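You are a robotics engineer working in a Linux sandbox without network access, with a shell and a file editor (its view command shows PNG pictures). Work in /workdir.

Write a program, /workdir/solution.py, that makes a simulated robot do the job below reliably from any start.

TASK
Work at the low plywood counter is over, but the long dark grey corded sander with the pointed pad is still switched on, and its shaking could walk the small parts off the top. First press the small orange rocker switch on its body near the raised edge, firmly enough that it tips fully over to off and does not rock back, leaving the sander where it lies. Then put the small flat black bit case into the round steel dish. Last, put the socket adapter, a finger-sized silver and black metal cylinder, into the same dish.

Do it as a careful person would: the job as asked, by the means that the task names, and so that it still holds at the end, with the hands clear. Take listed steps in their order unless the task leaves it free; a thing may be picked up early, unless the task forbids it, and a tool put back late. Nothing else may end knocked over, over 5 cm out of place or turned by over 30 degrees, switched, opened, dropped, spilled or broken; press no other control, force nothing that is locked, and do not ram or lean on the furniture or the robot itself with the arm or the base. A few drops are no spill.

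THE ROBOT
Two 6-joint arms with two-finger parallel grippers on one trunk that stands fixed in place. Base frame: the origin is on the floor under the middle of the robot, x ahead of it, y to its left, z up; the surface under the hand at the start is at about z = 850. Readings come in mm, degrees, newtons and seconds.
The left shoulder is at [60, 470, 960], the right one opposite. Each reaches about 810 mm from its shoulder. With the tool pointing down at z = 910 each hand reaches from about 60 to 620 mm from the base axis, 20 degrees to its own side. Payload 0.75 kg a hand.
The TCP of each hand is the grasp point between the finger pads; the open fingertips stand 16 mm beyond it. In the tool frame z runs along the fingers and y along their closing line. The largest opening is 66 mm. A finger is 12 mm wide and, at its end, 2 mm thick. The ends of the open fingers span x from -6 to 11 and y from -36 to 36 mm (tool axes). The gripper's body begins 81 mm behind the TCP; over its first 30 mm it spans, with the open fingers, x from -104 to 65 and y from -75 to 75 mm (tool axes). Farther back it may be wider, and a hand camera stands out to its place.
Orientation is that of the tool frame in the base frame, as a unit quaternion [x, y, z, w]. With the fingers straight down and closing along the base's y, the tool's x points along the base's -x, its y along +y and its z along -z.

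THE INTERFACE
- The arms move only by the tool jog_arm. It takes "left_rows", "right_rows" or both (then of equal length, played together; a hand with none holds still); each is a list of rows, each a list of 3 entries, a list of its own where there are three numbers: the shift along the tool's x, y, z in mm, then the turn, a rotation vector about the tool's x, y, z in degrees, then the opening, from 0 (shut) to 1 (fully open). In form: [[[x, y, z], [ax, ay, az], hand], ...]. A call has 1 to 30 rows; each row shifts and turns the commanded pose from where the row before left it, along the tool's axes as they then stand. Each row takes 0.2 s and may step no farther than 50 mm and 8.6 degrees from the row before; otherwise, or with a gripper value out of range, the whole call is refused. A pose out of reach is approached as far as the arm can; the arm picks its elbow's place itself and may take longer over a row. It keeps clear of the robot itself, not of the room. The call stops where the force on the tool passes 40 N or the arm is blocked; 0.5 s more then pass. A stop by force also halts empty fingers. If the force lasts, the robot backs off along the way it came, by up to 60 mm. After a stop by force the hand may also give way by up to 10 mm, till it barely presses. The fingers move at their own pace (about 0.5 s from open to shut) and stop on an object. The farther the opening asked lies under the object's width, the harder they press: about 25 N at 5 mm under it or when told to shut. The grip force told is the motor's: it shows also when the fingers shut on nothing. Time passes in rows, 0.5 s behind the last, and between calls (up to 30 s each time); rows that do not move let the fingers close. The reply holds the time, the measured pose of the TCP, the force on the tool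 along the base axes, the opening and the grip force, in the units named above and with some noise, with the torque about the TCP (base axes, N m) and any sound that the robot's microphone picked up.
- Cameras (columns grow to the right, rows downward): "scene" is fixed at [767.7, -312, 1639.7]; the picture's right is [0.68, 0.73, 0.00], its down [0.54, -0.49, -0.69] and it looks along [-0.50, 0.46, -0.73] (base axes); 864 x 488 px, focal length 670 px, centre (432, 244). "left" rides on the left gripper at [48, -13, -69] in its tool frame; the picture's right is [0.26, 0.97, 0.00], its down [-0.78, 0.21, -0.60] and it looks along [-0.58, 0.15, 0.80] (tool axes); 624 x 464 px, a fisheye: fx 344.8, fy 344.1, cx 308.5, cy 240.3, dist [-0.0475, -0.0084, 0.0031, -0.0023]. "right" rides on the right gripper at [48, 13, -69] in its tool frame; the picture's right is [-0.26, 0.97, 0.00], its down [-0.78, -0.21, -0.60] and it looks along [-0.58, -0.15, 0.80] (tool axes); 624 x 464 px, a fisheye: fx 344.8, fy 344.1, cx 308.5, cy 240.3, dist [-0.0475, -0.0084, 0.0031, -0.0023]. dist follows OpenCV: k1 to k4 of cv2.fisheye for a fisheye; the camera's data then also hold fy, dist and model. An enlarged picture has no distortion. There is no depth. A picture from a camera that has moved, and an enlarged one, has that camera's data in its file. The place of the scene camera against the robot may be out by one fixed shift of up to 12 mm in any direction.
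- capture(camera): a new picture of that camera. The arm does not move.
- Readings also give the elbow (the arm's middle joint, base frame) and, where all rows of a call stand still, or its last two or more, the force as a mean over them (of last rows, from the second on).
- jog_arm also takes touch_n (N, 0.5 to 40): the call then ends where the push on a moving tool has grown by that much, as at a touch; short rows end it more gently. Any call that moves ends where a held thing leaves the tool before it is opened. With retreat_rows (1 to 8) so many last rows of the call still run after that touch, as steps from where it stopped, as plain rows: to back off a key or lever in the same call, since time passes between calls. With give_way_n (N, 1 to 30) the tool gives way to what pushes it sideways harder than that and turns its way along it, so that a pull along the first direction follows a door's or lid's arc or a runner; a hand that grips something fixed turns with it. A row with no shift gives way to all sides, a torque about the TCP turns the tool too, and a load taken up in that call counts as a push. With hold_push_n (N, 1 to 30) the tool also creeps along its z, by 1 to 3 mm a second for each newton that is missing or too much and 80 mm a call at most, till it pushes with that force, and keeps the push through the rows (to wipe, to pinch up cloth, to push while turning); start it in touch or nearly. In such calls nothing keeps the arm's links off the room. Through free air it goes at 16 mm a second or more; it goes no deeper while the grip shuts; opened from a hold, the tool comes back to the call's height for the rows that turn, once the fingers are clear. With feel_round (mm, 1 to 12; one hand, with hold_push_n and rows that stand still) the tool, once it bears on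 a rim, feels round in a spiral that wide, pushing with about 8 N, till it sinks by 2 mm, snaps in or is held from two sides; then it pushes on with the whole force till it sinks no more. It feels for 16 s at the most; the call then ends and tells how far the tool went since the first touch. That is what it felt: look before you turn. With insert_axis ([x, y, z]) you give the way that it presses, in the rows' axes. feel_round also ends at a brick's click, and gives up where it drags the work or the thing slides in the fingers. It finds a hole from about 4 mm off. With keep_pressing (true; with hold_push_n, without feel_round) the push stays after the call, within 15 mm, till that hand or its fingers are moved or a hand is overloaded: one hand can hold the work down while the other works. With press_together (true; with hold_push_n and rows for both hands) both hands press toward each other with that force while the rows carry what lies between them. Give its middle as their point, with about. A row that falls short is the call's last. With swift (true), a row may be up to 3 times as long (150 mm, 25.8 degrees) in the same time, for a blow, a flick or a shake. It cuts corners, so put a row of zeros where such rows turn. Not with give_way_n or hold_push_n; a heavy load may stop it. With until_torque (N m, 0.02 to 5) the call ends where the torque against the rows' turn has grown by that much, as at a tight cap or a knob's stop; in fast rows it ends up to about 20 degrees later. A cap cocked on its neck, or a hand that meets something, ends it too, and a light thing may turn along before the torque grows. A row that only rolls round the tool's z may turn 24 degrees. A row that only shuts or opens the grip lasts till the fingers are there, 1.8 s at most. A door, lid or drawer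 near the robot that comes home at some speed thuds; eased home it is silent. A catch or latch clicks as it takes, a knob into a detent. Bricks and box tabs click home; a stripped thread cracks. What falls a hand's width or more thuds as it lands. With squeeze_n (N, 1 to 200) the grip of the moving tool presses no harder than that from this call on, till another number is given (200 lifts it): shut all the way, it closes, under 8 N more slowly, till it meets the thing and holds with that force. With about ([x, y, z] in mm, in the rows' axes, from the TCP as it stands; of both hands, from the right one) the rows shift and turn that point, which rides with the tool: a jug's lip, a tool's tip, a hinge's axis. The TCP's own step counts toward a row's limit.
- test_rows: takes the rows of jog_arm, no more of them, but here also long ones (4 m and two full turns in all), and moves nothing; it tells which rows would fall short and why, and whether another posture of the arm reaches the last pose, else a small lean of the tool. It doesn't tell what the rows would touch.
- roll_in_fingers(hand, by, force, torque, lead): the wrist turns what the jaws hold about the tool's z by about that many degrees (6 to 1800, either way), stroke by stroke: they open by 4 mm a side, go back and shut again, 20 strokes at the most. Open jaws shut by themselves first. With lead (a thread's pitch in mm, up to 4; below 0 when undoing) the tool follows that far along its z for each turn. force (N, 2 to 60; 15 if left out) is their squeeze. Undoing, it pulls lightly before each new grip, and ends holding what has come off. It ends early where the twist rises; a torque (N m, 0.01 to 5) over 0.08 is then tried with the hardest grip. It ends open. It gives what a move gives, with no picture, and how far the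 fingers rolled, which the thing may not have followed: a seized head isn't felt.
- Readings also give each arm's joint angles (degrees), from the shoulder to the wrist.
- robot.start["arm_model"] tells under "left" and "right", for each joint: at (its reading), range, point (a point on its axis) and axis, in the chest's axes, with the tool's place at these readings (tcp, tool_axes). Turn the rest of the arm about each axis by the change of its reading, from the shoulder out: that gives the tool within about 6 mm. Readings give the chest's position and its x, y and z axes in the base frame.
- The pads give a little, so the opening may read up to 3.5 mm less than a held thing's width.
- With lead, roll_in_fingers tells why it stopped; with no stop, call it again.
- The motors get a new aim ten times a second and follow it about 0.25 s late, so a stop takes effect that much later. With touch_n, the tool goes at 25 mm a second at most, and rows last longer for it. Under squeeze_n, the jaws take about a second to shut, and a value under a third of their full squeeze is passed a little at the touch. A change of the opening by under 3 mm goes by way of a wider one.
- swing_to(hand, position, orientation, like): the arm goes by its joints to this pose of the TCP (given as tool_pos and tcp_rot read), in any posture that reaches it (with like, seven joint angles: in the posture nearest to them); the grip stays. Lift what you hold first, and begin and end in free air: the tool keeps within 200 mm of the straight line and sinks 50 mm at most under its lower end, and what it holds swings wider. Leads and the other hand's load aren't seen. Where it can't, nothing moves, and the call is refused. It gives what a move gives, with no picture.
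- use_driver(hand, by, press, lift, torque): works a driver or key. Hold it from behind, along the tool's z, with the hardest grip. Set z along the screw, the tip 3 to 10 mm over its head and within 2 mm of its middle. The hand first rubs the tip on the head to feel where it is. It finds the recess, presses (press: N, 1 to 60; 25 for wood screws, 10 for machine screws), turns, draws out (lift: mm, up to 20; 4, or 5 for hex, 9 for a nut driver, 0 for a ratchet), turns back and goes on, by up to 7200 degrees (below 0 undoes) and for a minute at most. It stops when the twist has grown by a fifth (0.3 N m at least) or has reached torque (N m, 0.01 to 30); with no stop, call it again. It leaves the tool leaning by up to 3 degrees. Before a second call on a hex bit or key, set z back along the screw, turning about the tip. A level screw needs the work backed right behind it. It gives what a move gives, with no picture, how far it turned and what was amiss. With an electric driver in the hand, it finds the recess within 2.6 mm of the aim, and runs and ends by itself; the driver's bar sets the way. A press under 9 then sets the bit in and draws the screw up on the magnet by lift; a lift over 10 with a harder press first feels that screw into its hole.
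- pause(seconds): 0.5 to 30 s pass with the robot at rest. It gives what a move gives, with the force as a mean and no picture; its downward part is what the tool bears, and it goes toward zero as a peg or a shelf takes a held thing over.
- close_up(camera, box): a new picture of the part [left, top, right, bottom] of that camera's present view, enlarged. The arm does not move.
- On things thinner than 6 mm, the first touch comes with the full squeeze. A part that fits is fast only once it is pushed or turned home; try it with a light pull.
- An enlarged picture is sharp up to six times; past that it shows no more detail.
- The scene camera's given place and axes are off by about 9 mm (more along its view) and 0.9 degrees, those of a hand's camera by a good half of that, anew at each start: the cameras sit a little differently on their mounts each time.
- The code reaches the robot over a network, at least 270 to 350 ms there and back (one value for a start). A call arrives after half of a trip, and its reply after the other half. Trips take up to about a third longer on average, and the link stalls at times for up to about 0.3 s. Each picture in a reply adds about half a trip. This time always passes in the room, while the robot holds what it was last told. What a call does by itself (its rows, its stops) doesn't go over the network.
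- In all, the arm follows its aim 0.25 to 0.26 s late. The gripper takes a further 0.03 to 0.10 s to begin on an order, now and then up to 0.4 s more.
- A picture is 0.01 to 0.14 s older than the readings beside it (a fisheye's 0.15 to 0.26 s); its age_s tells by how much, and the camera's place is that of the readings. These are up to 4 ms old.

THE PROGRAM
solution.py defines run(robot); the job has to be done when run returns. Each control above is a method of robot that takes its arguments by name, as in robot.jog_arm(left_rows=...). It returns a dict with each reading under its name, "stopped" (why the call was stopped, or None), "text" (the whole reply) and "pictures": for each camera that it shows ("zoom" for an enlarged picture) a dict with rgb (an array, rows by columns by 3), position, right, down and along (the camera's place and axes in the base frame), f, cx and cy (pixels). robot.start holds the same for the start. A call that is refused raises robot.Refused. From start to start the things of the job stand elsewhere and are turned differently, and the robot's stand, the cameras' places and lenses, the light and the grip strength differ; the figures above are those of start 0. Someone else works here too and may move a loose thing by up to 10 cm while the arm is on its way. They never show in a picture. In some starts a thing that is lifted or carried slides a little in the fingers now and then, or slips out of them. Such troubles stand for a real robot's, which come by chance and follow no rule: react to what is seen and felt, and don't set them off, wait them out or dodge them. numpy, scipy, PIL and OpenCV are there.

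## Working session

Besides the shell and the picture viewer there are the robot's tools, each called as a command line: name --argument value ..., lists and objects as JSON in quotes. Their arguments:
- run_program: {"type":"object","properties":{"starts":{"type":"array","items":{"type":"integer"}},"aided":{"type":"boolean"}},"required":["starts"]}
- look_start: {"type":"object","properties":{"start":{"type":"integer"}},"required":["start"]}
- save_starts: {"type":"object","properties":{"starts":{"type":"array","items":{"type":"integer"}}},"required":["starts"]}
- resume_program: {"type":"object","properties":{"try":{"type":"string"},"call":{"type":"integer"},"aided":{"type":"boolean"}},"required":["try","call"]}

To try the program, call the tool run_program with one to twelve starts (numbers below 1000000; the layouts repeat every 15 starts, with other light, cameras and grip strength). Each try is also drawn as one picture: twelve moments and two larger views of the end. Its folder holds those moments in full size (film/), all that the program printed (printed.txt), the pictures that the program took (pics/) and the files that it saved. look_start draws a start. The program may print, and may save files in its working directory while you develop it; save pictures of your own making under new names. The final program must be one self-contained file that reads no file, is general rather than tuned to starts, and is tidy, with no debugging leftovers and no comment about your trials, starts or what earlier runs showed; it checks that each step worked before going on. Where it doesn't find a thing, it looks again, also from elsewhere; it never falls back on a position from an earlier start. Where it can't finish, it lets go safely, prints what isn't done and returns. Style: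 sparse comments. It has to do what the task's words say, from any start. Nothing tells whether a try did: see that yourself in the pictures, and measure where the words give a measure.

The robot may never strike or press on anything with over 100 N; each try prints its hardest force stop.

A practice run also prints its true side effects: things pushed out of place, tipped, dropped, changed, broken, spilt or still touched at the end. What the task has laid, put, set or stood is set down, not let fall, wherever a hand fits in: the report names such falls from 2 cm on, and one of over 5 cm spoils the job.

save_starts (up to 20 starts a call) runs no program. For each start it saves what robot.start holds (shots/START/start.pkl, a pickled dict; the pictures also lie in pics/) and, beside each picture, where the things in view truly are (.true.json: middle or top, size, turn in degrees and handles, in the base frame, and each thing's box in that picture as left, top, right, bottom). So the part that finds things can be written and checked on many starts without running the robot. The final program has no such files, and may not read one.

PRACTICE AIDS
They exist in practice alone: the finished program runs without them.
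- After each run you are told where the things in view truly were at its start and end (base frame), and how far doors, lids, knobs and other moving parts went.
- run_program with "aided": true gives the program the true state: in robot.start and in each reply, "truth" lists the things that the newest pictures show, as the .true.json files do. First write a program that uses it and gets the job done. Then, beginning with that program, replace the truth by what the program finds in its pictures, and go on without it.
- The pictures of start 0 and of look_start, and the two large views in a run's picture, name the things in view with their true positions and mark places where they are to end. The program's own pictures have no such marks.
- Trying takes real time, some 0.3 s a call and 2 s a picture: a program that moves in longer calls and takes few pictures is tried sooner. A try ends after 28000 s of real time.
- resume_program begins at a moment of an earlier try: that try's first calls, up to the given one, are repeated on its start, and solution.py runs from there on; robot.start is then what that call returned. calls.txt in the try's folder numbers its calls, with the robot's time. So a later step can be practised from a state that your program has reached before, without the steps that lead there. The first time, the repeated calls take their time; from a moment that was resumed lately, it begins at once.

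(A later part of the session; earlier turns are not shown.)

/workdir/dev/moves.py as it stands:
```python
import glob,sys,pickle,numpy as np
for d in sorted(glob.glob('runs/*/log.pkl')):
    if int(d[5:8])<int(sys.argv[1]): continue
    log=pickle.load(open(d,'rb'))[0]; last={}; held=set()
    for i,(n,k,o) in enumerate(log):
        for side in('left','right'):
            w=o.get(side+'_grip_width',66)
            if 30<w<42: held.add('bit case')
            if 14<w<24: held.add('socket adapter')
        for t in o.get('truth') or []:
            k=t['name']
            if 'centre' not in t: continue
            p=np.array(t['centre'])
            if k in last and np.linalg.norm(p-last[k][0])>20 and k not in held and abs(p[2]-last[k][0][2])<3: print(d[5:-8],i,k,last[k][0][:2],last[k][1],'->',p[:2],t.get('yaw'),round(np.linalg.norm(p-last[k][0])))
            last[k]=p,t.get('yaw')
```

run_program --starts '[25,40,55,24,26,27,29,30,31,32,33,34]' --aided true

```text
start 25: the program ran to its end; ended at 203 s after 107 calls; force stops 0; side effects: none; picture: runs/014_start25/film.png
truly, at the start (base frame, mm): detail sander switch middle [530.0, 270.0, 899.0], turned to 30.0 degrees (shut 0.0, open 30.0); bit case middle [529.0, 38.0, 858.0], turned 102.0 degrees; steel parts dish middle [304.0, 185.0, 871.0], turned 75.0 degrees; socket adapter middle [312.0, -57.0, 861.0], turned -13.0 degrees; digital level power button middle [495.0, -220.0, 906.0], slid to -0.0 (shut 0.0, open 4.0); laser measure power button middle [570.0, -209.0, 884.0], slid to -0.0 (shut 0.0, open 4.0); digital level middle [495.0, -297.0, 875.0], turned -90.0 degrees; laser measure measure button middle [570.0, -233.0, 884.0], slid to -0.0 (shut 0.0, open 4.0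); laser measure middle [570.0, -247.0, 864.0], turned -90.0 degrees; moisture meter power button middle [650.0, -205.0, 882.0], slid to -0.0 (shut 0.0, open 4.0); detail sander middle [500.0, 265.0, 883.0], turned -90.0 degrees
truly, at the end (base frame, mm): detail sander switch middle [533.0, 270.0, 894.0], turned to -0.0 degrees (shut 0.0, open 30.0); bit case middle [291.0, 184.0, 872.0], turned 101.0 degrees; steel parts dish middle [304.0, 185.0, 871.0], turned 74.0 degrees; socket adapter middle [340.0, 190.0, 874.0], turned -80.0 degrees; pine cleat first screw middle [520.0, -625.0, 900.0], slid to 0.0 (shut 0.0, open 20.0); pine cleat middle [520.0, -660.0, 869.0], turned -90.0 degrees; pine cleat second screw middle [520.0, -695.0, 900.0], slid to 0.0 (shut 0.0, open 20.0); digital level middle [495.0, -297.0, 875.0], turned -90.0 degrees; detail sander middle [500.0, 265.0, 883.0], turned -90.0 degrees; digital level power button middle [495.0, -220.0, 906.0], slid to -0.0 (shut 0.0, open 4.0); old batten middle [610.0, -660.0, 869.0], turned -90.0 degrees; laser measure measure button middle [570.0, -233.0, 884.0], slid to -0.0 (shut 0.0, open 4.0); laser measure middle [570.0, -247.0, 864.0], turned -90.0 degrees; laser measure power button middle [570.0, -209.0, 884.0], slid to -0.0 (shut 0.0, open 4.0)
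truly, parts that move: detail sander switch turns from 0 (shut) to 30 (open) degrees: 30 at the start, -0 to 30 on the way, -0 at the end; digital level power button slides from 0 (shut) to 4 (open) mm: -0 at the start, -0 to -0 on the way, -0 at the end; laser measure power button slides from 0 (shut) to 4 (open) mm: -0 at the start, -0 to -0 on the way, -0 at the end; laser measure measure button slides from 0 (shut) to 4 (open) mm: -0 at the start, -0 to -0 on the way, -0 at the end; moisture meter power button slides from 0 (shut) to 4 (open) mm: -0 at the start, -0 to -0 on the way, -0 at the end; screw gun direction switch slides from -4 (shut) to 4 (open) mm: 0 at the start, 0 to 0 on the way, 0 at the end; screw gun trigger slides from 0 (shut) to 7 (open) mm: -0 at the start, -0 to -0 on the way, -0 at the end; pine cleat first screw slides from 0 (shut) to 20 (open) mm: 0 at the start, 0 to 0 on the way, 0 at the end
Setback: the bit case has moved
Done.

start 40: the program ran to its end; ended at 178 s after 113 calls; force stops 0; side effects: none; picture: runs/014_start40/film.png
truly, at the start (base frame, mm): detail sander switch middle [530.0, 270.0, 899.0], turned to 30.0 degrees (shut 0.0, open 30.0); bit case middle [529.0, 38.0, 858.0], turned 102.0 degrees; steel parts dish middle [304.0, 185.0, 871.0], turned 75.0 degrees; socket adapter middle [312.0, -57.0, 861.0], turned -13.0 degrees; detail sander middle [500.0, 265.0, 883.0], turned -90.0 degrees; pine cleat first screw middle [520.0, -625.0, 900.0], slid to 0.0 (shut 0.0, open 20.0); digital level middle [495.0, -297.0, 875.0], turned -90.0 degrees; digital level power button middle [495.0, -220.0, 906.0], slid to -0.0 (shut 0.0, open 4.0); pine cleat middle [520.0, -660.0, 869.0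], turned -90.0 degrees
truly, at the end (base frame, mm): detail sander switch middle [533.0, 270.0, 894.0], turned to -0.0 degrees (shut 0.0, open 30.0); bit case middle [290.0, 194.0, 872.0], turned 72.0 degrees; steel parts dish middle [304.0, 185.0, 871.0], turned 75.0 degrees; socket adapter middle [331.0, 178.0, 874.0], turned -111.0 degrees; pine cleat first screw middle [520.0, -625.0, 900.0], slid to 0.0 (shut 0.0, open 20.0); pine cleat middle [520.0, -660.0, 869.0], turned -90.0 degrees; pine cleat second screw middle [520.0, -695.0, 900.0], slid to 0.0 (shut 0.0, open 20.0); digital level middle [495.0, -297.0, 875.0], turned -90.0 degrees; detail sander middle [500.0, 265.0, 883.0], turned -90.0 degrees; digital level power button middle [495.0, -220.0, 906.0], slid to -0.0 (shut 0.0, open 4.0); old batten middle [610.0, -660.0, 869.0], turned -90.0 degrees; laser measure middle [570.0, -247.0, 864.0], turned -90.0 degrees; laser measure measure button middle [570.0, -233.0, 884.0], slid to -0.0 (shut 0.0, open 4.0); laser measure power button middle [570.0, -209.0, 884.0], slid to -0.0 (shut 0.0, open 4.0)
truly, parts that move: detail sander switch turns from 0 (shut) to 30 (open) degrees: 30 at the start, -0 to 30 on the way, -0 at the end; pine cleat first screw slides from 0 (shut) to 20 (open) mm: 0 at the start, 0 to 0 on the way, 0 at the end; digital level power button slides from 0 (shut) to 4 (open) mm: -0 at the start, -0 to -0 on the way, -0 at the end; laser measure measure button slides from 0 (shut) to 4 (open) mm: -0 at the start, -0 to -0 on the way, -0 at the end; laser measure power button slides from 0 (shut) to 4 (open) mm: -0 at the start, -0 to -0 on the way, -0 at the end; moisture meter power button slides from 0 (shut) to 4 (open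) mm: -0 at the start, -0 to -0 on the way, -0 at the end; screw gun direction switch slides from -4 (shut) to 4 (open) mm: 0 at the start, 0 to 0 on the way, 0 at the end; pine cleat second screw slides from 0 (shut) to 20 (open) mm: 0 at the start, 0 to 0 on the way, 0 at the end
Done.

start 55: the program ran to its end; ended at 287 s after 175 calls; force stops 0; side effects: none; picture: runs/014_start55/film.png
truly, at the start (base frame, mm): detail sander switch middle [530.0, 270.0, 899.0], turned to 30.0 degrees (shut 0.0, open 30.0); bit case middle [529.0, 38.0, 858.0], turned 102.0 degrees; steel parts dish middle [304.0, 185.0, 871.0], turned 75.0 degrees; socket adapter middle [312.0, -57.0, 861.0], turned -13.0 degrees; detail sander middle [500.0, 265.0, 883.0], turned -90.0 degrees; digital level power button middle [495.0, -220.0, 906.0], slid to -0.0 (shut 0.0, open 4.0); laser measure power button middle [570.0, -209.0, 884.0], slid to -0.0 (shut 0.0, open 4.0); digital level middle [495.0, -297.0, 875.0], turned -90.0 degrees; laser measure measure button middle [570.0, -233.0, 884.0], slid to -0.0 (shut 0.0, open 4.0); laser measure middle [570.0, -247.0, 864.0], turned -90.0 degrees
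truly, at the end (base frame, mm): detail sander switch middle [533.0, 270.0, 894.0], turned to -0.0 degrees (shut 0.0, open 30.0); bit case middle [290.0, 192.0, 872.0], turned 70.0 degrees; steel parts dish middle [304.0, 185.0, 871.0], turned 75.0 degrees; socket adapter middle [333.0, 174.0, 874.0], turned 69.0 degrees; pine cleat first screw middle [520.0, -625.0, 900.0], slid to 0.0 (shut 0.0, open 20.0); pine cleat middle [520.0, -660.0, 869.0], turned -90.0 degrees; pine cleat second screw middle [520.0, -695.0, 900.0], slid to 0.0 (shut 0.0, open 20.0); digital level middle [495.0, -297.0, 875.0], turned -90.0 degrees; detail sander middle [500.0, 265.0, 883.0], turned -90.0 degrees; digital level power button middle [495.0, -220.0, 906.0], slid to -0.0 (shut 0.0, open 4.0); old batten middle [610.0, -660.0, 869.0], turned -90.0 degrees; laser measure middle [570.0, -247.0, 864.0], turned -90.0 degrees; laser measure measure button middle [570.0, -233.0, 884.0], slid to -0.0 (shut 0.0, open 4.0); laser measure power button middle [570.0, -209.0, 884.0], slid to -0.0 (shut 0.0, open 4.0)
truly, parts that move: detail sander switch turns from 0 (shut) to 30 (open) degrees: 30 at the start, -0 to 30 on the way, -0 at the end; digital level power button slides from 0 (shut) to 4 (open) mm: -0 at the start, -0 to -0 on the way, -0 at the end; laser measure power button slides from 0 (shut) to 4 (open) mm: -0 at the start, -0 to -0 on the way, -0 at the end; laser measure measure button slides from 0 (shut) to 4 (open) mm: -0 at the start, -0 to -0 on the way, -0 at the end; pine cleat first screw slides from 0 (shut) to 20 (open) mm: 0 at the start, 0 to 0 on the way, 0 at the end; pine cleat second screw slides from 0 (shut) to 20 (open) mm: 0 at the start, 0 to 0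 on the way, 0 at the end; moisture meter power button slides from 0 (shut) to 4 (open) mm: -0 at the start, -0 to -0 on the way, -0 at the end; screw gun direction switch slides from -4 (shut) to 4 (open) mm: 0 at the start, 0 to 0 on the way, 0 at the end
Done.

start 24: the program ran to its end; ended at 277 s after 155 calls; force stops 0; side effects: none; picture: runs/014_start24/film.png
truly, at the start (base frame, mm): detail sander switch middle [530.0, 220.0, 899.0], turned to 30.0 degrees (shut 0.0, open 30.0); bit case middle [503.0, -132.0, 858.0], turned 27.0 degrees; steel parts dish middle [348.0, 75.0, 871.0], turned 78.0 degrees; socket adapter middle [304.0, -228.0, 861.0], turned -97.0 degrees; detail sander middle [500.0, 215.0, 883.0], turned -90.0 degrees; digital level power button middle [495.0, -401.0, 906.0], slid to -0.0 (shut 0.0, open 4.0)
truly, at the end (base frame, mm): detail sander switch middle [533.0, 220.0, 894.0], turned to 0.1 degrees (shut 0.0, open 30.0); bit case middle [332.0, 86.0, 872.0], turned 61.0 degrees; steel parts dish middle [348.0, 75.0, 871.0], turned 78.0 degrees; socket adapter middle [372.0, 62.0, 874.0], turned 61.0 degrees; digital level middle [495.0, -478.0, 875.0], turned -90.0 degrees; digital level power button middle [495.0, -401.0, 906.0], slid to -0.0 (shut 0.0, open 4.0); pine cleat first screw middle [520.0, -675.0, 900.0], slid to 0.0 (shut 0.0, open 20.0); laser measure measure button middle [570.0, -414.0, 884.0], slid to -0.0 (shut 0.0, open 4.0); laser measure middle [570.0, -428.0, 864.0], turned -90.0 degrees; laser measure power button middle [570.0, -390.0, 884.0], slid to -0.0 (shut 0.0, open 4.0); pine cleat middle [520.0, -710.0, 869.0], turned -90.0 degrees; detail sander middle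 [500.0, 215.0, 883.0], turned -90.0 degrees; moisture meter middle [650.0, -434.0, 863.0], turned -90.0 degrees; old batten middle [610.0, -710.0, 869.0], turned -90.0 degrees; moisture meter power button middle [650.0, -386.0, 882.0], slid to -0.0 (shut 0.0, open 4.0)
truly, parts that move: detail sander switch turns from 0 (shut) to 30 (open) degrees: 30 at the start, 0.1 to 30 on the way, 0.1 at the end; digital level power button slides from 0 (shut) to 4 (open) mm: -0 at the start, -0 to -0 on the way, -0 at the end; laser measure measure button slides from 0 (shut) to 4 (open) mm: -0 at the start, -0 to -0 on the way, -0 at the end; laser measure power button slides from 0 (shut) to 4 (open) mm: -0 at the start, -0 to -0 on the way, -0 at the end; moisture meter power button slides from 0 (shut) to 4 (open) mm: -0 at the start, -0 to -0 on the way, -0 at the end; screw gun trigger slides from 0 (shut) to 7 (open) mm: -0 at the start, -0 to -0 on the way, -0 at the end; screw gun chuck turns from 0 (shut) to 360 (open) degrees: 0 at the start, 0 to 0 on the way, 0 at the end; pine cleat first screw slides from 0 (shut) to 20 (open) mm: 0 at the start, 0 to 0 on the way, 0 at the end
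Setback: the socket adapter has moved
Setback: the right arm was stopped in row 7 (right hand): the held thing left the tool; the commanded pose is now the measured one
Setback: the socket adapter is not in the fingers
Done.

start 26: the program ran to its end; ended at 180 s after 95 calls; force stops 0; side effects: none; picture: runs/014_start26/film.png
truly, at the start (base frame, mm): detail sander switch middle [530.0, 170.0, 899.0], turned to 30.0 degrees (shut 0.0, open 30.0); bit case middle [427.0, -191.0, 858.0], turned 33.0 degrees; steel parts dish middle [341.0, -11.0, 871.0], turned 45.0 degrees; socket adapter middle [380.0, -282.0, 861.0], turned -48.0 degrees; detail sander middle [500.0, 165.0, 883.0], turned -90.0 degrees; digital level power button middle [527.0, -373.0, 906.0], slid to -0.0 (shut 0.0, open 4.0); laser measure power button middle [602.0, -362.0, 884.0], slid to -0.0 (shut 0.0, open 4.0); digital level middle [527.0, -450.0, 875.0], turned -90.0 degrees; laser measure measure button middle [602.0, -386.0, 884.0], slid to -0.0 (shut 0.0, open 4.0); laser measure middle [602.0, -400.0, 864.0], turned -90.0 degrees
truly, at the end (base frame, mm): detail sander switch middle [533.0, 170.0, 894.0], turned to -0.0 degrees (shut 0.0, open 30.0); bit case middle [331.0, -20.0, 872.0], turned 126.0 degrees; steel parts dish middle [341.0, -11.0, 871.0], turned 45.0 degrees; socket adapter middle [368.0, 13.0, 874.0], turned 128.0 degrees; digital level middle [527.0, -450.0, 875.0], turned -90.0 degrees; digital level power button middle [527.0, -373.0, 906.0], slid to -0.0 (shut 0.0, open 4.0); pine cleat middle [520.0, -760.0, 869.0], turned -90.0 degrees; laser measure measure button middle [602.0, -386.0, 884.0], slid to -0.0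 (shut 0.0, open 4.0); laser measure middle [602.0, -400.0, 864.0], turned -90.0 degrees; pine cleat second screw middle [520.0, -795.0, 900.0], slid to 0.0 (shut 0.0, open 20.0); laser measure power button middle [602.0, -362.0, 884.0], slid to -0.0 (shut 0.0, open 4.0); old batten middle [610.0, -760.0, 869.0], turned -90.0 degrees; detail sander middle [500.0, 165.0, 883.0], turned -90.0 degrees; moisture meter middle [682.0, -406.0, 863.0], turned -90.0 degrees
truly, parts that move: detail sander switch turns from 0 (shut) to 30 (open) degrees: 30 at the start, -0 to 30 on the way, -0 at the end; digital level power button slides from 0 (shut) to 4 (open) mm: -0 at the start, -0 to -0 on the way, -0 at the end; laser measure power button slides from 0 (shut) to 4 (open) mm: -0 at the start, -0 to -0 on the way, -0 at the end; laser measure measure button slides from 0 (shut) to 4 (open) mm: -0 at the start, -0 to -0 on the way, -0 at the end; pine cleat first screw slides from 0 (shut) to 20 (open) mm: 0 at the start, 0 to 0 on the way, 0 at the end; pine cleat second screw slides from 0 (shut) to 20 (open) mm: 0 at the start, 0 to 0 on the way, 0 at the end; moisture meter power button slides from 0 (shut) to 4 (open) mm: -0 at the start, -0 to -0 on the way, -0 at the end; screw gun trigger slides from 0 (shut) to 7 (open) mm: -0 at the start, -0 to -0 on the way, -0 at the end
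Done.

start 27: the program ran to its end; ended at 160 s after 98 calls; force stops 0; side effects: none; picture: runs/014_start27/film.png
truly, at the start (base frame, mm): detail sander switch middle [530.0, 220.0, 899.0], turned to 30.0 degrees (shut 0.0, open 30.0); bit case middle [401.0, -176.0, 858.0], turned 21.0 degrees; steel parts dish middle [331.0, 93.0, 871.0], turned -160.0 degrees; socket adapter middle [249.0, -189.0, 861.0], turned 98.0 degrees; detail sander middle [500.0, 215.0, 883.0], turned -90.0 degrees; digital level power button middle [495.0, -375.0, 906.0], slid to -0.0 (shut 0.0, open 4.0)
truly, at the end (base frame, mm): detail sander switch middle [533.0, 220.0, 894.0], turned to -0.0 degrees (shut 0.0, open 30.0); bit case middle [318.0, 105.0, 872.0], turned 60.0 degrees; steel parts dish middle [332.0, 93.0, 871.0], turned -160.0 degrees; socket adapter middle [352.0, 77.0, 874.0], turned 62.0 degrees; digital level middle [495.0, -452.0, 875.0], turned -90.0 degrees; digital level power button middle [495.0, -375.0, 906.0], slid to -0.0 (shut 0.0, open 4.0); pine cleat first screw middle [520.0, -675.0, 900.0], slid to 0.0 (shut 0.0, open 20.0); laser measure measure button middle [570.0, -388.0, 884.0], slid to -0.0 (shut 0.0, open 4.0); pine cleat middle [520.0, -710.0, 869.0], turned -90.0 degrees; laser measure middle [570.0, -402.0, 864.0], turned -90.0 degrees; pine cleat second screw middle [520.0, -745.0, 900.0], slid to 0.0 (shut 0.0, open 20.0); laser measure power button middle [570.0, -364.0, 884.0], slid to -0.0 (shut 0.0, open 4.0); detail sander middle [500.0, 215.0, 883.0], turned -90.0 degrees; old batten middle [610.0, -710.0, 869.0], turned -90.0 degrees; moisture meter middle [650.0, -408.0, 863.0], turned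 -90.0 degrees; moisture meter power button middle [650.0, -360.0, 882.0], slid to -0.0 (shut 0.0, open 4.0)
truly, parts that move: detail sander switch turns from 0 (shut) to 30 (open) degrees: 30 at the start, -0 to 30 on the way, -0 at the end; digital level power button slides from 0 (shut) to 4 (open) mm: -0 at the start, -0 to -0 on the way, -0 at the end; pine cleat first screw slides from 0 (shut) to 20 (open) mm: 0 at the start, 0 to 0 on the way, 0 at the end; laser measure measure button slides from 0 (shut) to 4 (open) mm: -0 at the start, -0 to -0 on the way, -0 at the end; pine cleat second screw slides from 0 (shut) to 20 (open) mm: 0 at the start, 0 to 0 on the way, 0 at the end; laser measure power button slides from 0 (shut) to 4 (open) mm: -0 at the start, -0 to -0 on the way, -0 at the end; moisture meter power button slides from 0 (shut) to 4 (open) mm: -0 at the start, -0 to -0 on the way, -0 at the end; screw gun direction switch slides from -4 (shut) to 4 (open) mm: 0 at the start, 0 to 0 on the way, 0 at the end
Done.

start 29: the program ran to its end; ended at 247 s after 139 calls; force stops 0; side effects: none; picture: runs/014_start29/film.png
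truly, at the start (base frame, mm): detail sander switch middle [581.0, 170.0, 899.0], turned to 30.0 degrees (shut 0.0, open 30.0); bit case middle [400.0, -208.0, 858.0], turned 135.0 degrees; steel parts dish middle [372.0, 101.0, 871.0], turned -160.0 degrees; socket adapter middle [456.0, -93.0, 861.0], turned 39.0 degrees; detail sander middle [550.0, 165.0, 883.0], turned -90.0 degrees
truly, at the end (base frame, mm): detail sander switch middle [583.0, 170.0, 894.0], turned to -0.0 degrees (shut 0.0, open 30.0); bit case middle [358.0, 110.0, 872.0], turned 61.0 degrees; steel parts dish middle [372.0, 101.0, 871.0], turned -160.0 degrees; socket adapter middle [392.0, 87.0, 874.0], turned 64.0 degrees; digital level middle [520.0, -450.0, 875.0], turned -90.0 degrees; digital level power button middle [520.0, -373.0, 906.0], slid to -0.0 (shut 0.0, open 4.0); laser measure measure button middle [595.0, -386.0, 884.0], slid to -0.0 (shut 0.0, open 4.0); laser measure middle [595.0, -400.0, 864.0], turned -90.0 degrees; laser measure power button middle [595.0, -362.0, 884.0], slid to -0.0 (shut 0.0, open 4.0); pine cleat middle [570.0, -760.0, 869.0], turned -90.0 degrees; moisture meter middle [675.0, -407.0, 863.0], turned -90.0 degrees; moisture meter power button middle [675.0, -359.0, 882.0], slid to -0.0 (shut 0.0, open 4.0)
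truly, parts that move: detail sander switch turns from 0 (shut) to 30 (open) degrees: 30 at the start, -0 to 30 on the way, -0 at the end; moisture meter power button slides from 0 (shut) to 4 (open) mm: -0 at the start, -0 to -0 on the way, -0 at the end; digital level power button slides from 0 (shut) to 4 (open) mm: -0 at the start, -0 to -0 on the way, -0 at the end; laser measure power button slides from 0 (shut) to 4 (open) mm: -0 at the start, -0 to -0 on the way, -0 at the end; laser measure measure button slides from 0 (shut) to 4 (open) mm: -0 at the start, -0 to -0 on the way, -0 at the end; pine cleat first screw slides from 0 (shut) to 20 (open) mm: 0 at the start, 0 to 0 on the way, 0 at the end; pine cleat second screw slides from 0 (shut) to 20 (open) mm: 0 at the start, 0 to 0 on the way, 0 at the end
Setback: the bit case has moved
Done.

start 30: the program ran to its end; ended at 207 s after 116 calls; force stops 0; side effects: none; picture: runs/014_start30/film.png
truly, at the start (base frame, mm): detail sander switch middle [531.0, 220.0, 899.0], turned to 30.0 degrees (shut 0.0, open 30.0); bit case middle [383.0, -48.0, 858.0], turned 164.0 degrees; steel parts dish middle [344.0, 142.0, 871.0], turned 107.0 degrees; socket adapter middle [214.0, -97.0, 861.0], turned -98.0 degrees; detail sander middle [500.0, 215.0, 883.0], turned -90.0 degrees; digital level power button middle [495.0, -277.0, 906.0], slid to -0.0 (shut 0.0, open 4.0); laser measure power button middle [570.0, -266.0, 884.0], slid to -0.0 (shut 0.0, open 4.0); laser measure measure button middle [570.0, -290.0, 884.0], slid to -0.0 (shut 0.0, open 4.0); digital level middle [495.0, -354.0, 875.0], turned -90.0 degrees; laser measure middle [570.0, -304.0, 864.0],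 turned -90.0 degrees
truly, at the end (base frame, mm): detail sander switch middle [533.0, 220.0, 894.0], turned to -0.0 degrees (shut 0.0, open 30.0); bit case middle [328.0, 151.0, 872.0], turned 68.0 degrees; steel parts dish middle [344.0, 142.0, 871.0], turned 107.0 degrees; socket adapter middle [370.0, 132.0, 874.0], turned -112.0 degrees; pine cleat first screw middle [520.0, -675.0, 900.0], slid to 0.0 (shut 0.0, open 20.0); digital level middle [495.0, -354.0, 875.0], turned -90.0 degrees; digital level power button middle [495.0, -277.0, 906.0], slid to -0.0 (shut 0.0, open 4.0); pine cleat middle [520.0, -710.0, 869.0], turned -90.0 degrees; pine cleat second screw middle [520.0, -745.0, 900.0], slid to 0.0 (shut 0.0, open 20.0); detail sander middle [500.0, 215.0, 883.0], turned -90.0 degrees; laser measure measure button middle [570.0, -290.0, 884.0], slid to -0.0 (shut 0.0, open 4.0); laser measure middle [570.0, -304.0, 864.0], turned -90.0 degrees; laser measure power button middle [570.0, -266.0, 884.0], slid to -0.0 (shut 0.0, open 4.0); old batten middle [610.0, -710.0, 869.0], turned -90.0 degrees
truly, parts that move: detail sander switch turns from 0 (shut) to 30 (open) degrees: 30 at the start, -0 to 30 on the way, -0 at the end; digital level power button slides from 0 (shut) to 4 (open) mm: -0 at the start, -0 to -0 on the way, -0 at the end; laser measure power button slides from 0 (shut) to 4 (open) mm: -0 at the start, -0 to -0 on the way, -0 at the end; laser measure measure button slides from 0 (shut) to 4 (open) mm: -0 at the start, -0 to -0 on the way, -0 at the end; pine cleat first screw slides from 0 (shut) to 20 (open) mm: 0 at the start, 0 to 0 on the way, 0 at the end; pine cleat second screw slides from 0 (shut) to 20 (open) mm: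 0 at the start, 0 to 0 on the way, 0 at the end; moisture meter power button slides from 0 (shut) to 4 (open) mm: -0 at the start, -0 to -0 on the way, -0 at the end
Setback: the socket adapter sits askew in the fingers
Done.

start 31: the program ran to its end; ended at 227 s after 134 calls; force stops 0; side effects: none; picture: runs/014_start31/film.png
truly, at the start (base frame, mm): detail sander switch middle [531.0, 220.0, 899.0], turned to 30.0 degrees (shut 0.0, open 30.0); bit case middle [438.0, -104.0, 858.0], turned 165.0 degrees; steel parts dish middle [275.0, 150.0, 871.0], turned 172.0 degrees; socket adapter middle [285.0, -63.0, 861.0], turned -90.0 degrees; detail sander middle [500.0, 215.0, 883.0], turned -90.0 degrees; digital level power button middle [495.0, -275.0, 906.0], slid to -0.0 (shut 0.0, open 4.0); laser measure power button middle [570.0, -264.0, 884.0], slid to -0.0 (shut 0.0, open 4.0); digital level middle [495.0, -352.0, 875.0], turned -90.0 degrees; laser measure measure button middle [570.0, -288.0, 884.0], slid to -0.0 (shut 0.0, open 4.0); laser measure middle [570.0, -302.0, 864.0], turned -90.0 degrees
truly, at the end (base frame, mm): detail sander switch middle [533.0, 220.0, 894.0], turned to 0.1 degrees (shut 0.0, open 30.0); bit case middle [262.0, 208.0, 872.0], turned -108.0 degrees; steel parts dish middle [277.0, 201.0, 871.0], turned 167.0 degrees; socket adapter middle [310.0, 193.0, 874.0], turned -109.0 degrees; pine cleat first screw middle [520.0, -675.0, 900.0], slid to 0.0 (shut 0.0, open 20.0); digital level middle [495.0, -352.0, 875.0], turned -90.0 degrees; pine cleat middle [520.0, -710.0, 869.0], turned -90.0 degrees; pine cleat second screw middle [520.0, -745.0, 900.0], slid to 0.0 (shut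 0.0, open 20.0); digital level power button middle [495.0, -275.0, 906.0], slid to -0.0 (shut 0.0, open 4.0); detail sander middle [500.0, 215.0, 883.0], turned -90.0 degrees; laser measure measure button middle [570.0, -288.0, 884.0], slid to -0.0 (shut 0.0, open 4.0); laser measure middle [570.0, -302.0, 864.0], turned -90.0 degrees; old batten middle [610.0, -710.0, 869.0], turned -90.0 degrees; laser measure power button middle [570.0, -264.0, 884.0], slid to -0.0 (shut 0.0, open 4.0)
truly, parts that move: detail sander switch turns from 0 (shut) to 30 (open) degrees: 30 at the start, 0.1 to 30 on the way, 0.1 at the end; digital level power button slides from 0 (shut) to 4 (open) mm: -0 at the start, -0 to -0 on the way, -0 at the end; laser measure power button slides from 0 (shut) to 4 (open) mm: -0 at the start, -0 to -0 on the way, -0 at the end; laser measure measure button slides from 0 (shut) to 4 (open) mm: -0 at the start, -0 to -0 on the way, -0 at the end; moisture meter power button slides from 0 (shut) to 4 (open) mm: -0 at the start, -0 to -0 on the way, -0 at the end; screw gun direction switch slides from -4 (shut) to 4 (open) mm: 0 at the start, 0 to 0 on the way, 0 at the end; screw gun trigger slides from 0 (shut) to 7 (open) mm: -0 at the start, -0 to -0 on the way, -0 at the end; pine cleat first screw slides from 0 (shut) to 20 (open) mm: 0 at the start, 0 to 0 on the way, 0 at the end
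Done.

start 32: the program ran to its end; ended at 306 s after 182 calls; force stops 0; side effects: none; picture: runs/014_start32/film.png
truly, at the start (base frame, mm): detail sander switch middle [530.0, 270.0, 899.0], turned to 30.0 degrees (shut 0.0, open 30.0); bit case middle [546.0, 58.0, 858.0], turned -180.0 degrees; steel parts dish middle [337.0, 171.0, 871.0], turned -40.0 degrees; socket adapter middle [406.0, -20.0, 861.0], turned -15.0 degrees; detail sander middle [500.0, 265.0, 883.0], turned -90.0 degrees; pine cleat first screw middle [520.0, -625.0, 900.0], slid to 0.0 (shut 0.0, open 20.0); digital level middle [495.0, -311.0, 875.0], turned -90.0 degrees; digital level power button middle [495.0, -234.0, 906.0], slid to -0.0 (shut 0.0, open 4.0); pine cleat middle [520.0, -660.0, 869.0], turned -90.0 degrees
truly, at the end (base frame, mm): detail sander switch middle [533.0, 270.0, 894.0], turned to -0.0 degrees (shut 0.0, open 30.0); bit case middle [319.0, 180.0, 872.0], turned 65.0 degrees; steel parts dish middle [337.0, 171.0, 871.0], turned -40.0 degrees; socket adapter middle [365.0, 159.0, 874.0], turned 67.0 degrees; pine cleat first screw middle [520.0, -625.0, 900.0], slid to 0.0 (shut 0.0, open 20.0); pine cleat middle [520.0, -660.0, 869.0], turned -90.0 degrees; pine cleat second screw middle [520.0, -695.0, 900.0], slid to 0.0 (shut 0.0, open 20.0); digital level middle [495.0, -311.0, 875.0], turned -90.0 degrees; detail sander middle [500.0, 265.0, 883.0], turned -90.0 degrees; digital level power button middle [495.0, -234.0, 906.0], slid to -0.0 (shut 0.0, open 4.0); old batten middle [610.0, -660.0, 869.0], turned -90.0 degrees; laser measure middle [570.0, -260.0, 864.0], turned -90.0 degrees; laser measure measure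 button middle [570.0, -246.0, 884.0], slid to -0.0 (shut 0.0, open 4.0); laser measure power button middle [570.0, -222.0, 884.0], slid to -0.0 (shut 0.0, open 4.0)
truly, parts that move: detail sander switch turns from 0 (shut) to 30 (open) degrees: 30 at the start, -0 to 30 on the way, -0 at the end; pine cleat first screw slides from 0 (shut) to 20 (open) mm: 0 at the start, 0 to 0 on the way, 0 at the end; digital level power button slides from 0 (shut) to 4 (open) mm: -0 at the start, -0 to -0 on the way, -0 at the end; laser measure power button slides from 0 (shut) to 4 (open) mm: -0 at the start, -0 to -0 on the way, -0 at the end; laser measure measure button slides from 0 (shut) to 4 (open) mm: -0 at the start, -0 to -0 on the way, -0 at the end; moisture meter power button slides from 0 (shut) to 4 (open) mm: -0 at the start, -0 to -0 on the way, -0 at the end; pine cleat second screw slides from 0 (shut) to 20 (open) mm: 0 at the start, 0 to 0 on the way, 0 at the end
Setback: the switch is not to be seen on the sander
solution.py:948: RuntimeWarning: invalid value encountered in arccos
  note("hold", arm.side, np.degrees(np.arccos(-hold.rot[2, 2])), heading(hold.rot[:, 1]))
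Done.

start 33: the program ran to its end; ended at 171 s after 104 calls; force stops 0; side effects: none; picture: runs/014_start33/film.png
truly, at the start (base frame, mm): detail sander switch middle [530.0, 270.0, 899.0], turned to 30.0 degrees (shut 0.0, open 30.0); bit case middle [432.0, -183.0, 858.0], turned -140.0 degrees; steel parts dish middle [334.0, 129.0, 871.0], turned 91.0 degrees; socket adapter middle [279.0, -204.0, 861.0], turned 24.0 degrees; detail sander middle [500.0, 265.0, 883.0], turned -90.0 degrees; digital level power button middle [495.0, -327.0, 906.0], slid to -0.0 (shut 0.0, open 4.0); laser measure power button middle [570.0, -316.0, 884.0], slid to -0.0 (shut 0.0, open 4.0); laser measure measure button middle [570.0, -340.0, 884.0], slid to -0.0 (shut 0.0, open 4.0); digital level middle [495.0, -404.0, 875.0], turned -90.0 degrees
truly, at the end (base frame, mm): detail sander switch middle [533.0, 270.0, 894.0], turned to -0.0 degrees (shut 0.0, open 30.0); bit case middle [319.0, 138.0, 872.0], turned -116.0 degrees; steel parts dish middle [335.0, 128.0, 871.0], turned 92.0 degrees; socket adapter middle [360.0, 119.0, 874.0], turned 71.0 degrees; digital level middle [495.0, -404.0, 875.0], turned -90.0 degrees; pine cleat first screw middle [520.0, -625.0, 900.0], slid to 0.0 (shut 0.0, open 20.0); digital level power button middle [495.0, -327.0, 906.0], slid to -0.0 (shut 0.0, open 4.0); pine cleat middle [520.0, -660.0, 869.0], turned -90.0 degrees; pine cleat second screw middle [520.0, -695.0, 900.0], slid to 0.0 (shut 0.0, open 20.0); laser measure measure button middle [570.0, -340.0, 884.0], slid to -0.0 (shut 0.0, open 4.0); detail sander middle [500.0, 265.0, 883.0], turned -90.0 degrees; laser measure middle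 [570.0, -354.0, 864.0], turned -90.0 degrees; laser measure power button middle [570.0, -316.0, 884.0], slid to -0.0 (shut 0.0, open 4.0); old batten middle [610.0, -660.0, 869.0], turned -90.0 degrees; moisture meter middle [650.0, -360.0, 863.0], turned -90.0 degrees; moisture meter power button middle [650.0, -312.0, 882.0], slid to -0.0 (shut 0.0, open 4.0)
truly, parts that move: detail sander switch turns from 0 (shut) to 30 (open) degrees: 30 at the start, -0 to 30 on the way, -0 at the end; digital level power button slides from 0 (shut) to 4 (open) mm: -0 at the start, -0 to -0 on the way, -0 at the end; laser measure power button slides from 0 (shut) to 4 (open) mm: -0 at the start, -0 to -0 on the way, -0 at the end; laser measure measure button slides from 0 (shut) to 4 (open) mm: -0 at the start, -0 to -0 on the way, -0 at the end; pine cleat first screw slides from 0 (shut) to 20 (open) mm: 0 at the start, 0 to 0 on the way, 0 at the end; moisture meter power button slides from 0 (shut) to 4 (open) mm: -0 at the start, -0 to -0 on the way, -0 at the end; screw gun trigger slides from 0 (shut) to 7 (open) mm: -0 at the start, -0 to -0 on the way, -0 at the end; screw gun chuck turns from 0 (shut) to 360 (open) degrees: 0 at the start, 0 to 0 on the way, 0 at the end
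Done.

start 34: the program ran to its end; ended at 444 s after 261 calls; force stops 0; side effects: none; picture: runs/014_start34/film.png
truly, at the start (base frame, mm): detail sander switch middle [531.0, 220.0, 899.0], turned to 30.0 degrees (shut 0.0, open 30.0); bit case middle [552.0, -104.0, 858.0], turned -138.0 degrees; steel parts dish middle [350.0, 92.0, 871.0], turned -155.0 degrees; socket adapter middle [320.0, -158.0, 861.0], turned -75.0 degrees; digital level power button middle [527.0, -323.0, 906.0], slid to -0.0 (shut 0.0, open 4.0)
truly, at the end (base frame, mm): detail sander switch middle [533.0, 220.0, 894.0], turned to -0.0 degrees (shut 0.0, open 30.0); bit case middle [339.0, 101.0, 872.0], turned -116.0 degrees; steel parts dish middle [349.0, 92.0, 871.0], turned -155.0 degrees; socket adapter middle [365.0, 114.0, 890.0], turned -115.0 degrees; digital level middle [527.0, -400.0, 875.0], turned -90.0 degrees; pine cleat first screw middle [520.0, -675.0, 900.0], slid to 0.0 (shut 0.0, open 20.0); digital level power button middle [527.0, -323.0, 906.0], slid to -0.0 (shut 0.0, open 4.0); pine cleat middle [520.0, -710.0, 869.0], turned -90.0 degrees; pine cleat second screw middle [520.0, -745.0, 900.0], slid to 0.0 (shut 0.0, open 20.0); detail sander middle [500.0, 215.0, 883.0], turned -90.0 degrees; laser measure measure button middle [602.0, -336.0, 884.0], slid to -0.0 (shut 0.0, open 4.0); laser measure middle [602.0, -350.0, 864.0], turned -90.0 degrees; laser measure power button middle [602.0, -312.0, 884.0], slid to -0.0 (shut 0.0, open 4.0); old batten middle [610.0, -710.0, 869.0], turned -90.0 degrees
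truly, parts that move: detail sander switch turns from 0 (shut) to 30 (open) degrees: 30 at the start, -0 to 30 on the way, -0 at the end; digital level power button slides from 0 (shut) to 4 (open) mm: -0 at the start, -0 to -0 on the way, -0 at the end; laser measure measure button slides from 0 (shut) to 4 (open) mm: -0 at the start, -0 to -0 on the way, -0 at the end; laser measure power button slides from 0 (shut) to 4 (open) mm: -0 at the start, -0 to -0 on the way, -0 at the end; moisture meter power button slides from 0 (shut) to 4 (open) mm: -0 at the start, -0 to -0 on the way, -0 at the end; screw gun direction switch slides from -4 (shut) to 4 (open) mm: 0 at the start, 0 to 0 on the way, 0 at the end; screw gun trigger slides from 0 (shut) to 7 (open) mm: -0 at the start, -0 to -0 on the way, -0 at the end; cordless drill direction switch slides from -4 (shut) to 4 (open) mm: 0 at the start, 0 to 0 on the way, 0 at the end
Setback: the bit case has moved
Setback: the bit case catches on something
The socket adapter went into the dish, but can't be made out there.
Done.
```

```bash
cd /workdir && python3 dev/moves.py 14 | grep -v battery; for s in 24 30 32 34; do echo == $s; grep -E 'SETBACK|EVENT|# (costs|relay|hold|held|borne|follow|inside)' runs/014_start$s/trace.txt | dev/f; done
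```

```text
014_start24 65 socket adapter [ 304. -228.] -97.0 -> [ 328. -243.] -89.0 28
014_start24 66 socket adapter [ 328. -243.] -89.0 -> [ 377. -281.] -65.0 62
014_start25 29 bit case [529.  38.] 102.0 -> [514. -29.] 101.0 69
014_start29 30 bit case [ 391. -200.] 135.0 -> [ 353. -165.] 133.0 52
014_start29 31 bit case [ 353. -165.] 133.0 -> [ 328. -141.] 132.0 35
014_start31 62 steel parts dish [275. 150.] 172.0 -> [278. 201.] 167.0 51
014_start34 32 bit case [ 552. -104.] -138.0 -> [515. -93.] -136.0 39
014_start34 33 bit case [515. -93.] -136.0 -> [486. -83.] -133.0 31
== 24
18 EVENT click None
24 # costs 26.66 right
29 # hold right 25.0 90.0
43 # held [ 3.7 0.2 10.5] [ 2.6 -0.2 12.6] [ 2.3 0. 12.7] 0.81 0.73 [0.1 0.6 0. ]
45 # follow [346.2 78.8 867.5] [-2. 0.8 -1. ] 0.87 0.46
56 # borne [0.8 2.8 0.7]
61 # inside bit case [-13. 9. 1.] 64.0 0.65
61 # costs 27.4 right
62 # inside bit case [-13. 10. 1.] 64.0 0.66
64 # hold right 25.0 -90.0
67 # SETBACK the socket adapter has moved
68 # costs 29.37 right
70 # inside bit case [-13. 9. 1.] 64.0 0.67
72 # hold right 20.0 90.0
89 EVENT None stopped in row 7 (right hand): the held thing left the tool; the commanded pose is now the measured one
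89 # SETBACK the right arm was stopped in row 7 (right hand): the held thing left the tool; the commanded pose is now the measured one
91 # costs 31.0 right
94 # inside bit case [-13. 10. 1.] 60.0 0.7
97 # hold right 20.0 90.0
111 EVENT thud None
111 # SETBACK the socket adapter is not in the fingers
113 # costs 28.28 right
116 # inside bit case [-12. 10. 1.] 60.0 0.71
119 # hold right 20.0 90.0
136 # held [-7. -2. 16.4] [-6.6 -1.9 15.7] [-5.4 0. 15.3] 0.69 0.65 [-1.2 -0.8 1.1]
139 # follow [348.2 81. 869.6] [-2.5 3.3 0.1] 0.81 0.39
149 # borne [ 0.6 2.2 -2.8]
154 # inside bit case [-17. 12. 1.] 60.0 0.61
154 # inside socket adapter [ 24. -14. 4.] 60.0 0.62
== 30
16 EVENT click None
22 # costs 38.17 left
26 # hold left 25.0 -90.0
40 # held [ 0.5 0.2 11.3] [-0.8 0.5 13.7] [ 1.3 0. 12.7] 0.88 0.79 [-0. 0.5 0.3]
44 # follow [343.4 144.4 867.7] [-1.5 0.1 -1. ] 0.97 0.4
53 # borne [ 2.3 -1.9 0.1]
57 # inside bit case [-10. 7. 1.] 68.0 0.56
57 # costs 20.98 left
59 # inside bit case [-10. 7. 1.] 68.0 0.65
61 # hold left 15.0 90.0
76 # SETBACK the socket adapter sits askew in the fingers
76 # costs 15.25 left
78 # inside bit case [-10. 7. 1.] 68.0 0.59
80 # hold left 15.0 90.0
96 # held [-5.5 -1.5 10.1] [-7.7 -1.2 13.8] [-5.2 0. 13.1] 0.5 0.69 [-1.3 -0.2 -2. ]
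100 # follow [343. 142.4 868.9] [-4.3 3.8 -3.4] 0.74 0.34
111 # borne [-0.3 -0.5 -4. ]
115 # inside bit case [-16. 9. 1.] 68.0 0.51
115 # inside socket adapter [ 25. -10. 4.] -112.0 0.53
== 32
12 # SETBACK the switch is not to be seen on the sander
31 EVENT click None
34 # costs inf left
36 # relay [260. 390. 850.] 80.0 241.87
36 # relay costs 95.61 100.09 left
38 # hold left 25.0 90.0
54 # held [-19.4 1.8 20.6] [-21.9 2.2 24.1] [-17.9 0. 22.2] 0.62 0.79 [-1.7 0.6 1.7]
71 # borne [ 2.1 0.3 -3.2]
73 # costs 0.25 left
77 # hold left 0.0 90.0
91 # held [4.1 0.1 7.9] [3.2 0.3 9.6] [3.9 0. 9.6] 0.8 0.72 [-0.2 -0.3 -0.1]
94 # follow [337.8 169.8 872.2] [ 0.7 -2.2 1.5] 1.0 0.36
104 # borne [ 0.9 -0.2 -1.6]
108 # inside bit case [-10. 5. 1.] 68.0 0.51
108 # costs inf left
110 # relay [260. 20. 850.] 80.0 504.58
110 # relay costs 61.9 62.15 right
112 # hold right nan 90.0
127 # held [-22.1 -0.6 9.1] [-22.4 -0.7 9.4] [-21.9 0. 9.4] 0.6 0.72 [-0.3 0.3 1.1]
142 # borne [ 1.5 3.6 -0.1]
144 # costs 0.0 left
147 # inside bit case [-11. 5. 1.] 68.0 0.52
149 # hold left 0.0 -90.0
164 # held [12.2 0.6 6.1] [10.5 1.1 10. ] [11.8 0. 10. ] 0.62 0.59 [ 0.1 -0.4 -0.1]
167 # follow [336.4 168.3 871.1] [-0.8 -3.4 0.1] 0.9 0.34
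177 # borne [-0.3 -0.9 -4.3]
181 # inside bit case [-17. 8. 1.] 64.0 0.42
181 # inside socket adapter [ 28. -12. 4.] 68.0 0.62
== 34
16 EVENT click None
27 # costs inf left
29 # relay [430. -40. 850.] 77.97 639.61
29 # relay costs 87.5 88.75 right
31 # hold right 15.0 90.0
33 # SETBACK the bit case has moved
34 # costs inf left
36 # relay [370. -70. 850.] 55.86 632.3
36 # relay costs 80.48 80.73 right
38 # hold right 5.0 90.0
54 # held [-18.3 0.3 11.3] [-20.6 -0.2 14.1] [-19.1 0. 14. ] 0.86 0.78 [ 0.1 -0.7 0.8]
68 # borne [ 2.3 2.2 -0.8]
70 # costs 20.56 left
76 # hold left 20.0 -90.0
90 # held [ 2.3 -0.1 10.6] [ 1.2 0.2 12.7] [ 2.1 0. 12.3] 0.83 0.75 [ 0.3 -0.4 0.1]
93 # follow [349.9 85.6 869.9] [ 12.7 -33.8 -1.1] 1.0 0.46
99 # borne [ 0.5 -0.2 26.2]
99 # SETBACK the bit case catches on something
120 # costs 25.0 left
124 # hold left 20.0 -90.0
139 # held [ 1.9 -0.2 10.4] [ 0.3 0.2 13.3] [ 2. 0. 12.7] 0.82 0.74 [ 0. -0.4 0.2]
142 # follow [348.6 85.8 870.1] [ 6.6 -0.9 6.5] 1.0 0.47
151 # borne [ 1.1 -0.6 -0.9]
155 # inside bit case [-9. 7. 1.] 64.0 0.59
155 # costs inf left
157 # relay [270. -90. 850.] 80.0 608.11
157 # relay costs 56.25 56.25 right
159 # hold right 0.0 -90.0
175 # held [-7.2 1.1 10.3] [-6.9 1.2 9.8] [-6.3 0. 9.8] 0.55 0.5 [-1.1 -0.7 1.3]
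187 # borne [ 1. 2. -1.]
189 # costs 12.7 left
192 # inside bit case [-10. 7. 1.] 64.0 0.47
194 # hold left 15.0 90.0
215 # held [-3.8 1.1 15.5] [-2.6 0.8 13.5] [-3.8 0. 13.8] 0.7 0.7 [-1.3 -0.2 -0.2]
218 # follow [346.6 85.2 869.8] [ 10.8 -34.7 -1.2] 0.92 0.56
227 # borne [ 1.4 -1.7 12.2]
231 # inside bit case [-9. 7. 1.] 72.0 0.37
231 # inside socket adapter [37. -6. 4.] 68.0 0.29
233 # inside bit case [-10. 9. 1.] 64.0 0.52
233 # inside socket adapter [ 33. -19. 4.] -104.0 0.29
```

```bash
cd /workdir && awk '($1>=70 && $1<=76)||($1>=90 && $1<=102)|| ($1>=189&&$1<=194)|| ($1>=215&&$1<=222)' runs/014_start34/trace.txt | grep -v mount | dev/f; grep -E "# tilt|spot dish|sight dish" runs/014_start34/trace.txt | dev/f
```

```text
70 TRUE bit case [373.0, -74.0, 858.0] -63.0 0
70 r tip [383.6 -89. 958.7] e [-1.7 -1.4 -9.7] F [-0. 0. -9.] w 48.3 
70 # costs 20.56 left
72 r tip [ 296.4 -517. 1044. ] e [-1. 0.7 1.3] F [-0. 1. -8.] w 66.0 
73 l tip [ 306.3 158.8 1001. ] e [ 1.4 2.4 -6.9] F [-11. 13. -6.] w 66.0 
74 # sight dish [348.3 80.3 857.9] -0.47 0.84 0.79 [ 0.1 0.3 -0. ]
74 # tilt left [-1.2 3.6 0.5] [347.5 80.5 857.6]
75 l tip [336.3 -4.6 969.9] e [ 0.2 -0.9 0.3] F [-9. 18. -3.] w 66.0 
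76 # sight bit case [368.1 -83. 858.5] 115.49 0.99 1.0 [ 0.1 -0.4 0. ]
76 # hold left 20.0 -90.0
90 TRUE bit case [371.0, -75.0, 925.0] -63.0 0
90 # held [ 2.3 -0.1 10.6] [ 1.2 0.2 12.7] [ 2.1 0. 12.3] 0.83 0.75 [ 0.3 -0.4 0.1]
91 TRUE bit case [327.0, 131.0, 931.0] -115.0 1
91 l tip [324.9 126.5 921. ] e [ 0.9 -0.7 4.4] F [ 12. -13. -3.] w 39.0 
92 TRUE bit case [328.0, 134.0, 928.0] -114.0 0
92 l tip [324.9 126.5 921. ] e [1.2 1.5 1.7] F [-9. 9. -2.] w 39.0 
93 # follow [349.9 85.6 869.9] [ 12.7 -33.8 -1.1] 1.0 0.46
94 # spot dish [337.2 119.2 871. ] -1.09 0.71
95 TRUE bit case [326.0, 133.0, 922.0] -115.0 1
95 l tip [324.9 126.5 916. ] e [0.1 0. 0.2] F [ 3. -1. 6.] w 39.0 
96 TRUE bit case [326.0, 132.0, 915.0] -115.0 1
96 l tip [324.9 126.5 909.5] e [ 0.2 -1.5 -0.4] F [ 3. -2. 6.] w 39.0 
97 TRUE bit case [325.0, 133.0, 909.0] -115.0 0
97 l tip [324.9 126.5 902.5] e [-1. 0.4 0.7] F [ 2. -1. 7.] w 39.0 
98 TRUE bit case [325.0, 132.0, 902.0] -115.0 0
98 l tip [324.9 126.5 896.5] e [-0.8 -0.1 0.4] F [ 3. -3. 6.] w 39.0 
99 TRUE bit case [327.0, 132.0, 900.0] -114.0 1
99 TRUE steel parts dish [350.0, 92.0, 872.0] -155.0 1
99 l tip [324.9 126.5 890.1] e [ 0.5 -0.2 4.1] F [ 2. -1. 11.] w 39.0 
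99 # borne [ 0.5 -0.2 26.2]
99 # SETBACK the bit case catches on something
100 TRUE bit case [325.0, 134.0, 923.0] -115.0 1
100 TRUE steel parts dish [350.0, 92.0, 871.0] -156.0 0
100 l tip [325.5 126.2 924. ] e [-1.7 1.8 -6.4] F [ -0. 2. -11.] w 39.0 
101 TRUE bit case [326.0, 132.0, 930.0] -115.0 1
101 l tip [325.5 126.2 924. ] e [-0.9 -0.2 1.1] F [ 3. -4. -7.] w 39.0 
102 TRUE bit case [374.0, -74.0, 921.0] -63.0 1
102 l tip [369. -82.1 924. ] e [ 1.8 -1.8 -4.1] F [-16. 29. -7.] w 39.0 
189 r tip [275.7 -98. 959. ] e [ 0.1 0. -0.9] F [ -1. -0. -10.] w 25.8 
189 # costs 12.7 left
190 r tip [ 296.4 -517. 1044. ] e [-0.2 -1.2 -3.4] F [-10. 1. -10.] w 66.0 
191 l tip [ 305.1 159.1 1001. ] e [ 3.1 2.3 -7.1] F [-9. 12. -8.] w 66.0 
192 # sight dish [344.8 83.1 867.8] 0.52 0.82 0.79 [ 0.8 0.6 -0. ]
192 # tilt left [-1.5 4.3 1.2] [343.2 84.9 866.5]
192 # inside bit case [-10. 7. 1.] 64.0 0.47
193 l tip [252.3 -39.3 983.8] e [ 1.4 2.2 -0.9] F [-8. 24. -8.] w 66.0 
194 # sight socket adapter [ 265.2 -104.7 851.2] -70.94 0.94 1.0 [ 3.2 0.1 -0. ]
194 # hold left 15.0 90.0
215 # held [-3.8 1.1 15.5] [-2.6 0.8 13.5] [-3.8 0. 13.8] 0.7 0.7 [-1.3 -0.2 -0.2]
216 TRUE socket adapter [364.0, 112.0, 933.0] -116.0 22
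216 l tip [365.8 113.2 925.6] e [-0.9 -3.1 2.9] F [ 15. -16. -3.] w 19.5 
217 TRUE socket adapter [364.0, 117.0, 929.0] -116.0 22
217 l tip [365.8 113.2 925.6] e [-1. 1.9 -1.5] F [10. -9. -0.] w 19.5 
218 TRUE socket adapter [363.0, 117.0, 929.0] -116.0 22
218 # follow [346.6 85.2 869.8] [ 10.8 -34.7 -1.2] 0.92 0.56
219 TRUE socket adapter [363.0, 117.0, 928.0] -116.0 22
219 # spot dish [336.2 119.3 871. ] -0.83 0.67
220 TRUE socket adapter [366.0, 115.0, 925.0] -116.0 23
220 l tip [365.8 113.2 917.8] e [1.1 0.6 3. ] F [ 1. -2. 5.] w 19.5 
221 TRUE socket adapter [365.0, 115.0, 920.0] -116.0 22
221 l tip [365.8 113.2 914.1] e [ 0.3 -0.4 0.9] F [ 2. -2. 5.] w 19.5 
222 TRUE socket adapter [365.0, 115.0, 914.0] -115.0 22
222 l tip [365.8 113.2 908.2] e [ 0.3 -0. 0.9] F [ 4. -2. 6.] w 19.5 
3 # spot dish [337.3 119.6 871. ] -1.29 0.86
10 # tilt left [-1. 3.3 0.5] [527.5 216.4 884.9]
40 # tilt right [0.1 0.3 0.1] [485.7 -79.9 857.4]
43 # spot dish [337.5 119.6 871. ] -1.53 0.86
74 # sight dish [348.3 80.3 857.9] -0.47 0.84 0.79 [ 0.1 0.3 -0. ]
74 # tilt left [-1.2 3.6 0.5] [347.5 80.5 857.6]
78 # tilt left [-0.9 2.6 0.8] [369.8 -83.8 861. ]
81 # spot dish [337.3 119.4 871. ] -1.1 0.81
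94 # spot dish [337.2 119.2 871. ] -1.09 0.71
122 # sight dish [347.6 82.4 866.9] -0.32 0.85 0.83 [ 1.6 2.1 -0. ]
122 # tilt left [-1.6 5.1 0.8] [341.9 86.7 863.6]
126 # tilt left [-1.3 2.6 1.2] [370.1 -83.4 861.2]
129 # spot dish [336.8 119.2 871. ] -0.93 0.8
155 # sight dish [345.1 82.9 871.1] -1.44 0.78 0.89 [ 0.5 0.5 -0. ]
155 # tilt left [-1.4 3.3 1.2] [343.7 84.1 870.5]
162 # tilt right [-0.7 2. -0.2] [ 318.8 -156.2 862.8]
165 # spot dish [336. 119.8 871. ] 0.25 0.83
192 # sight dish [344.8 83.1 867.8] 0.52 0.82 0.79 [ 0.8 0.6 -0. ]
192 # tilt left [-1.5 4.3 1.2] [343.2 84.9 866.5]
196 # tilt left [-1.9 2.8 1.3] [ 265.6 -105.4 859.9]
199 # spot dish [335.9 119.9 871. ] 1.03 0.81
219 # spot dish [336.2 119.3 871. ] -0.83 0.67
231 # sight dish [345.1 81.4 868.8] -1.63 0.79 0.8 [ 1.5 0.6 -0. ]
231 # tilt left [-1.4 4.4 1.3] [343.4 85.4 866.5]
233 # sight dish [343.2 86.1 870.9] 0.75 0.8 0.87 [ 0.5 -1.8 0. ]
233 # tilt left [0.4 3.9 1.3] [347.6 87.3 872.5]
```

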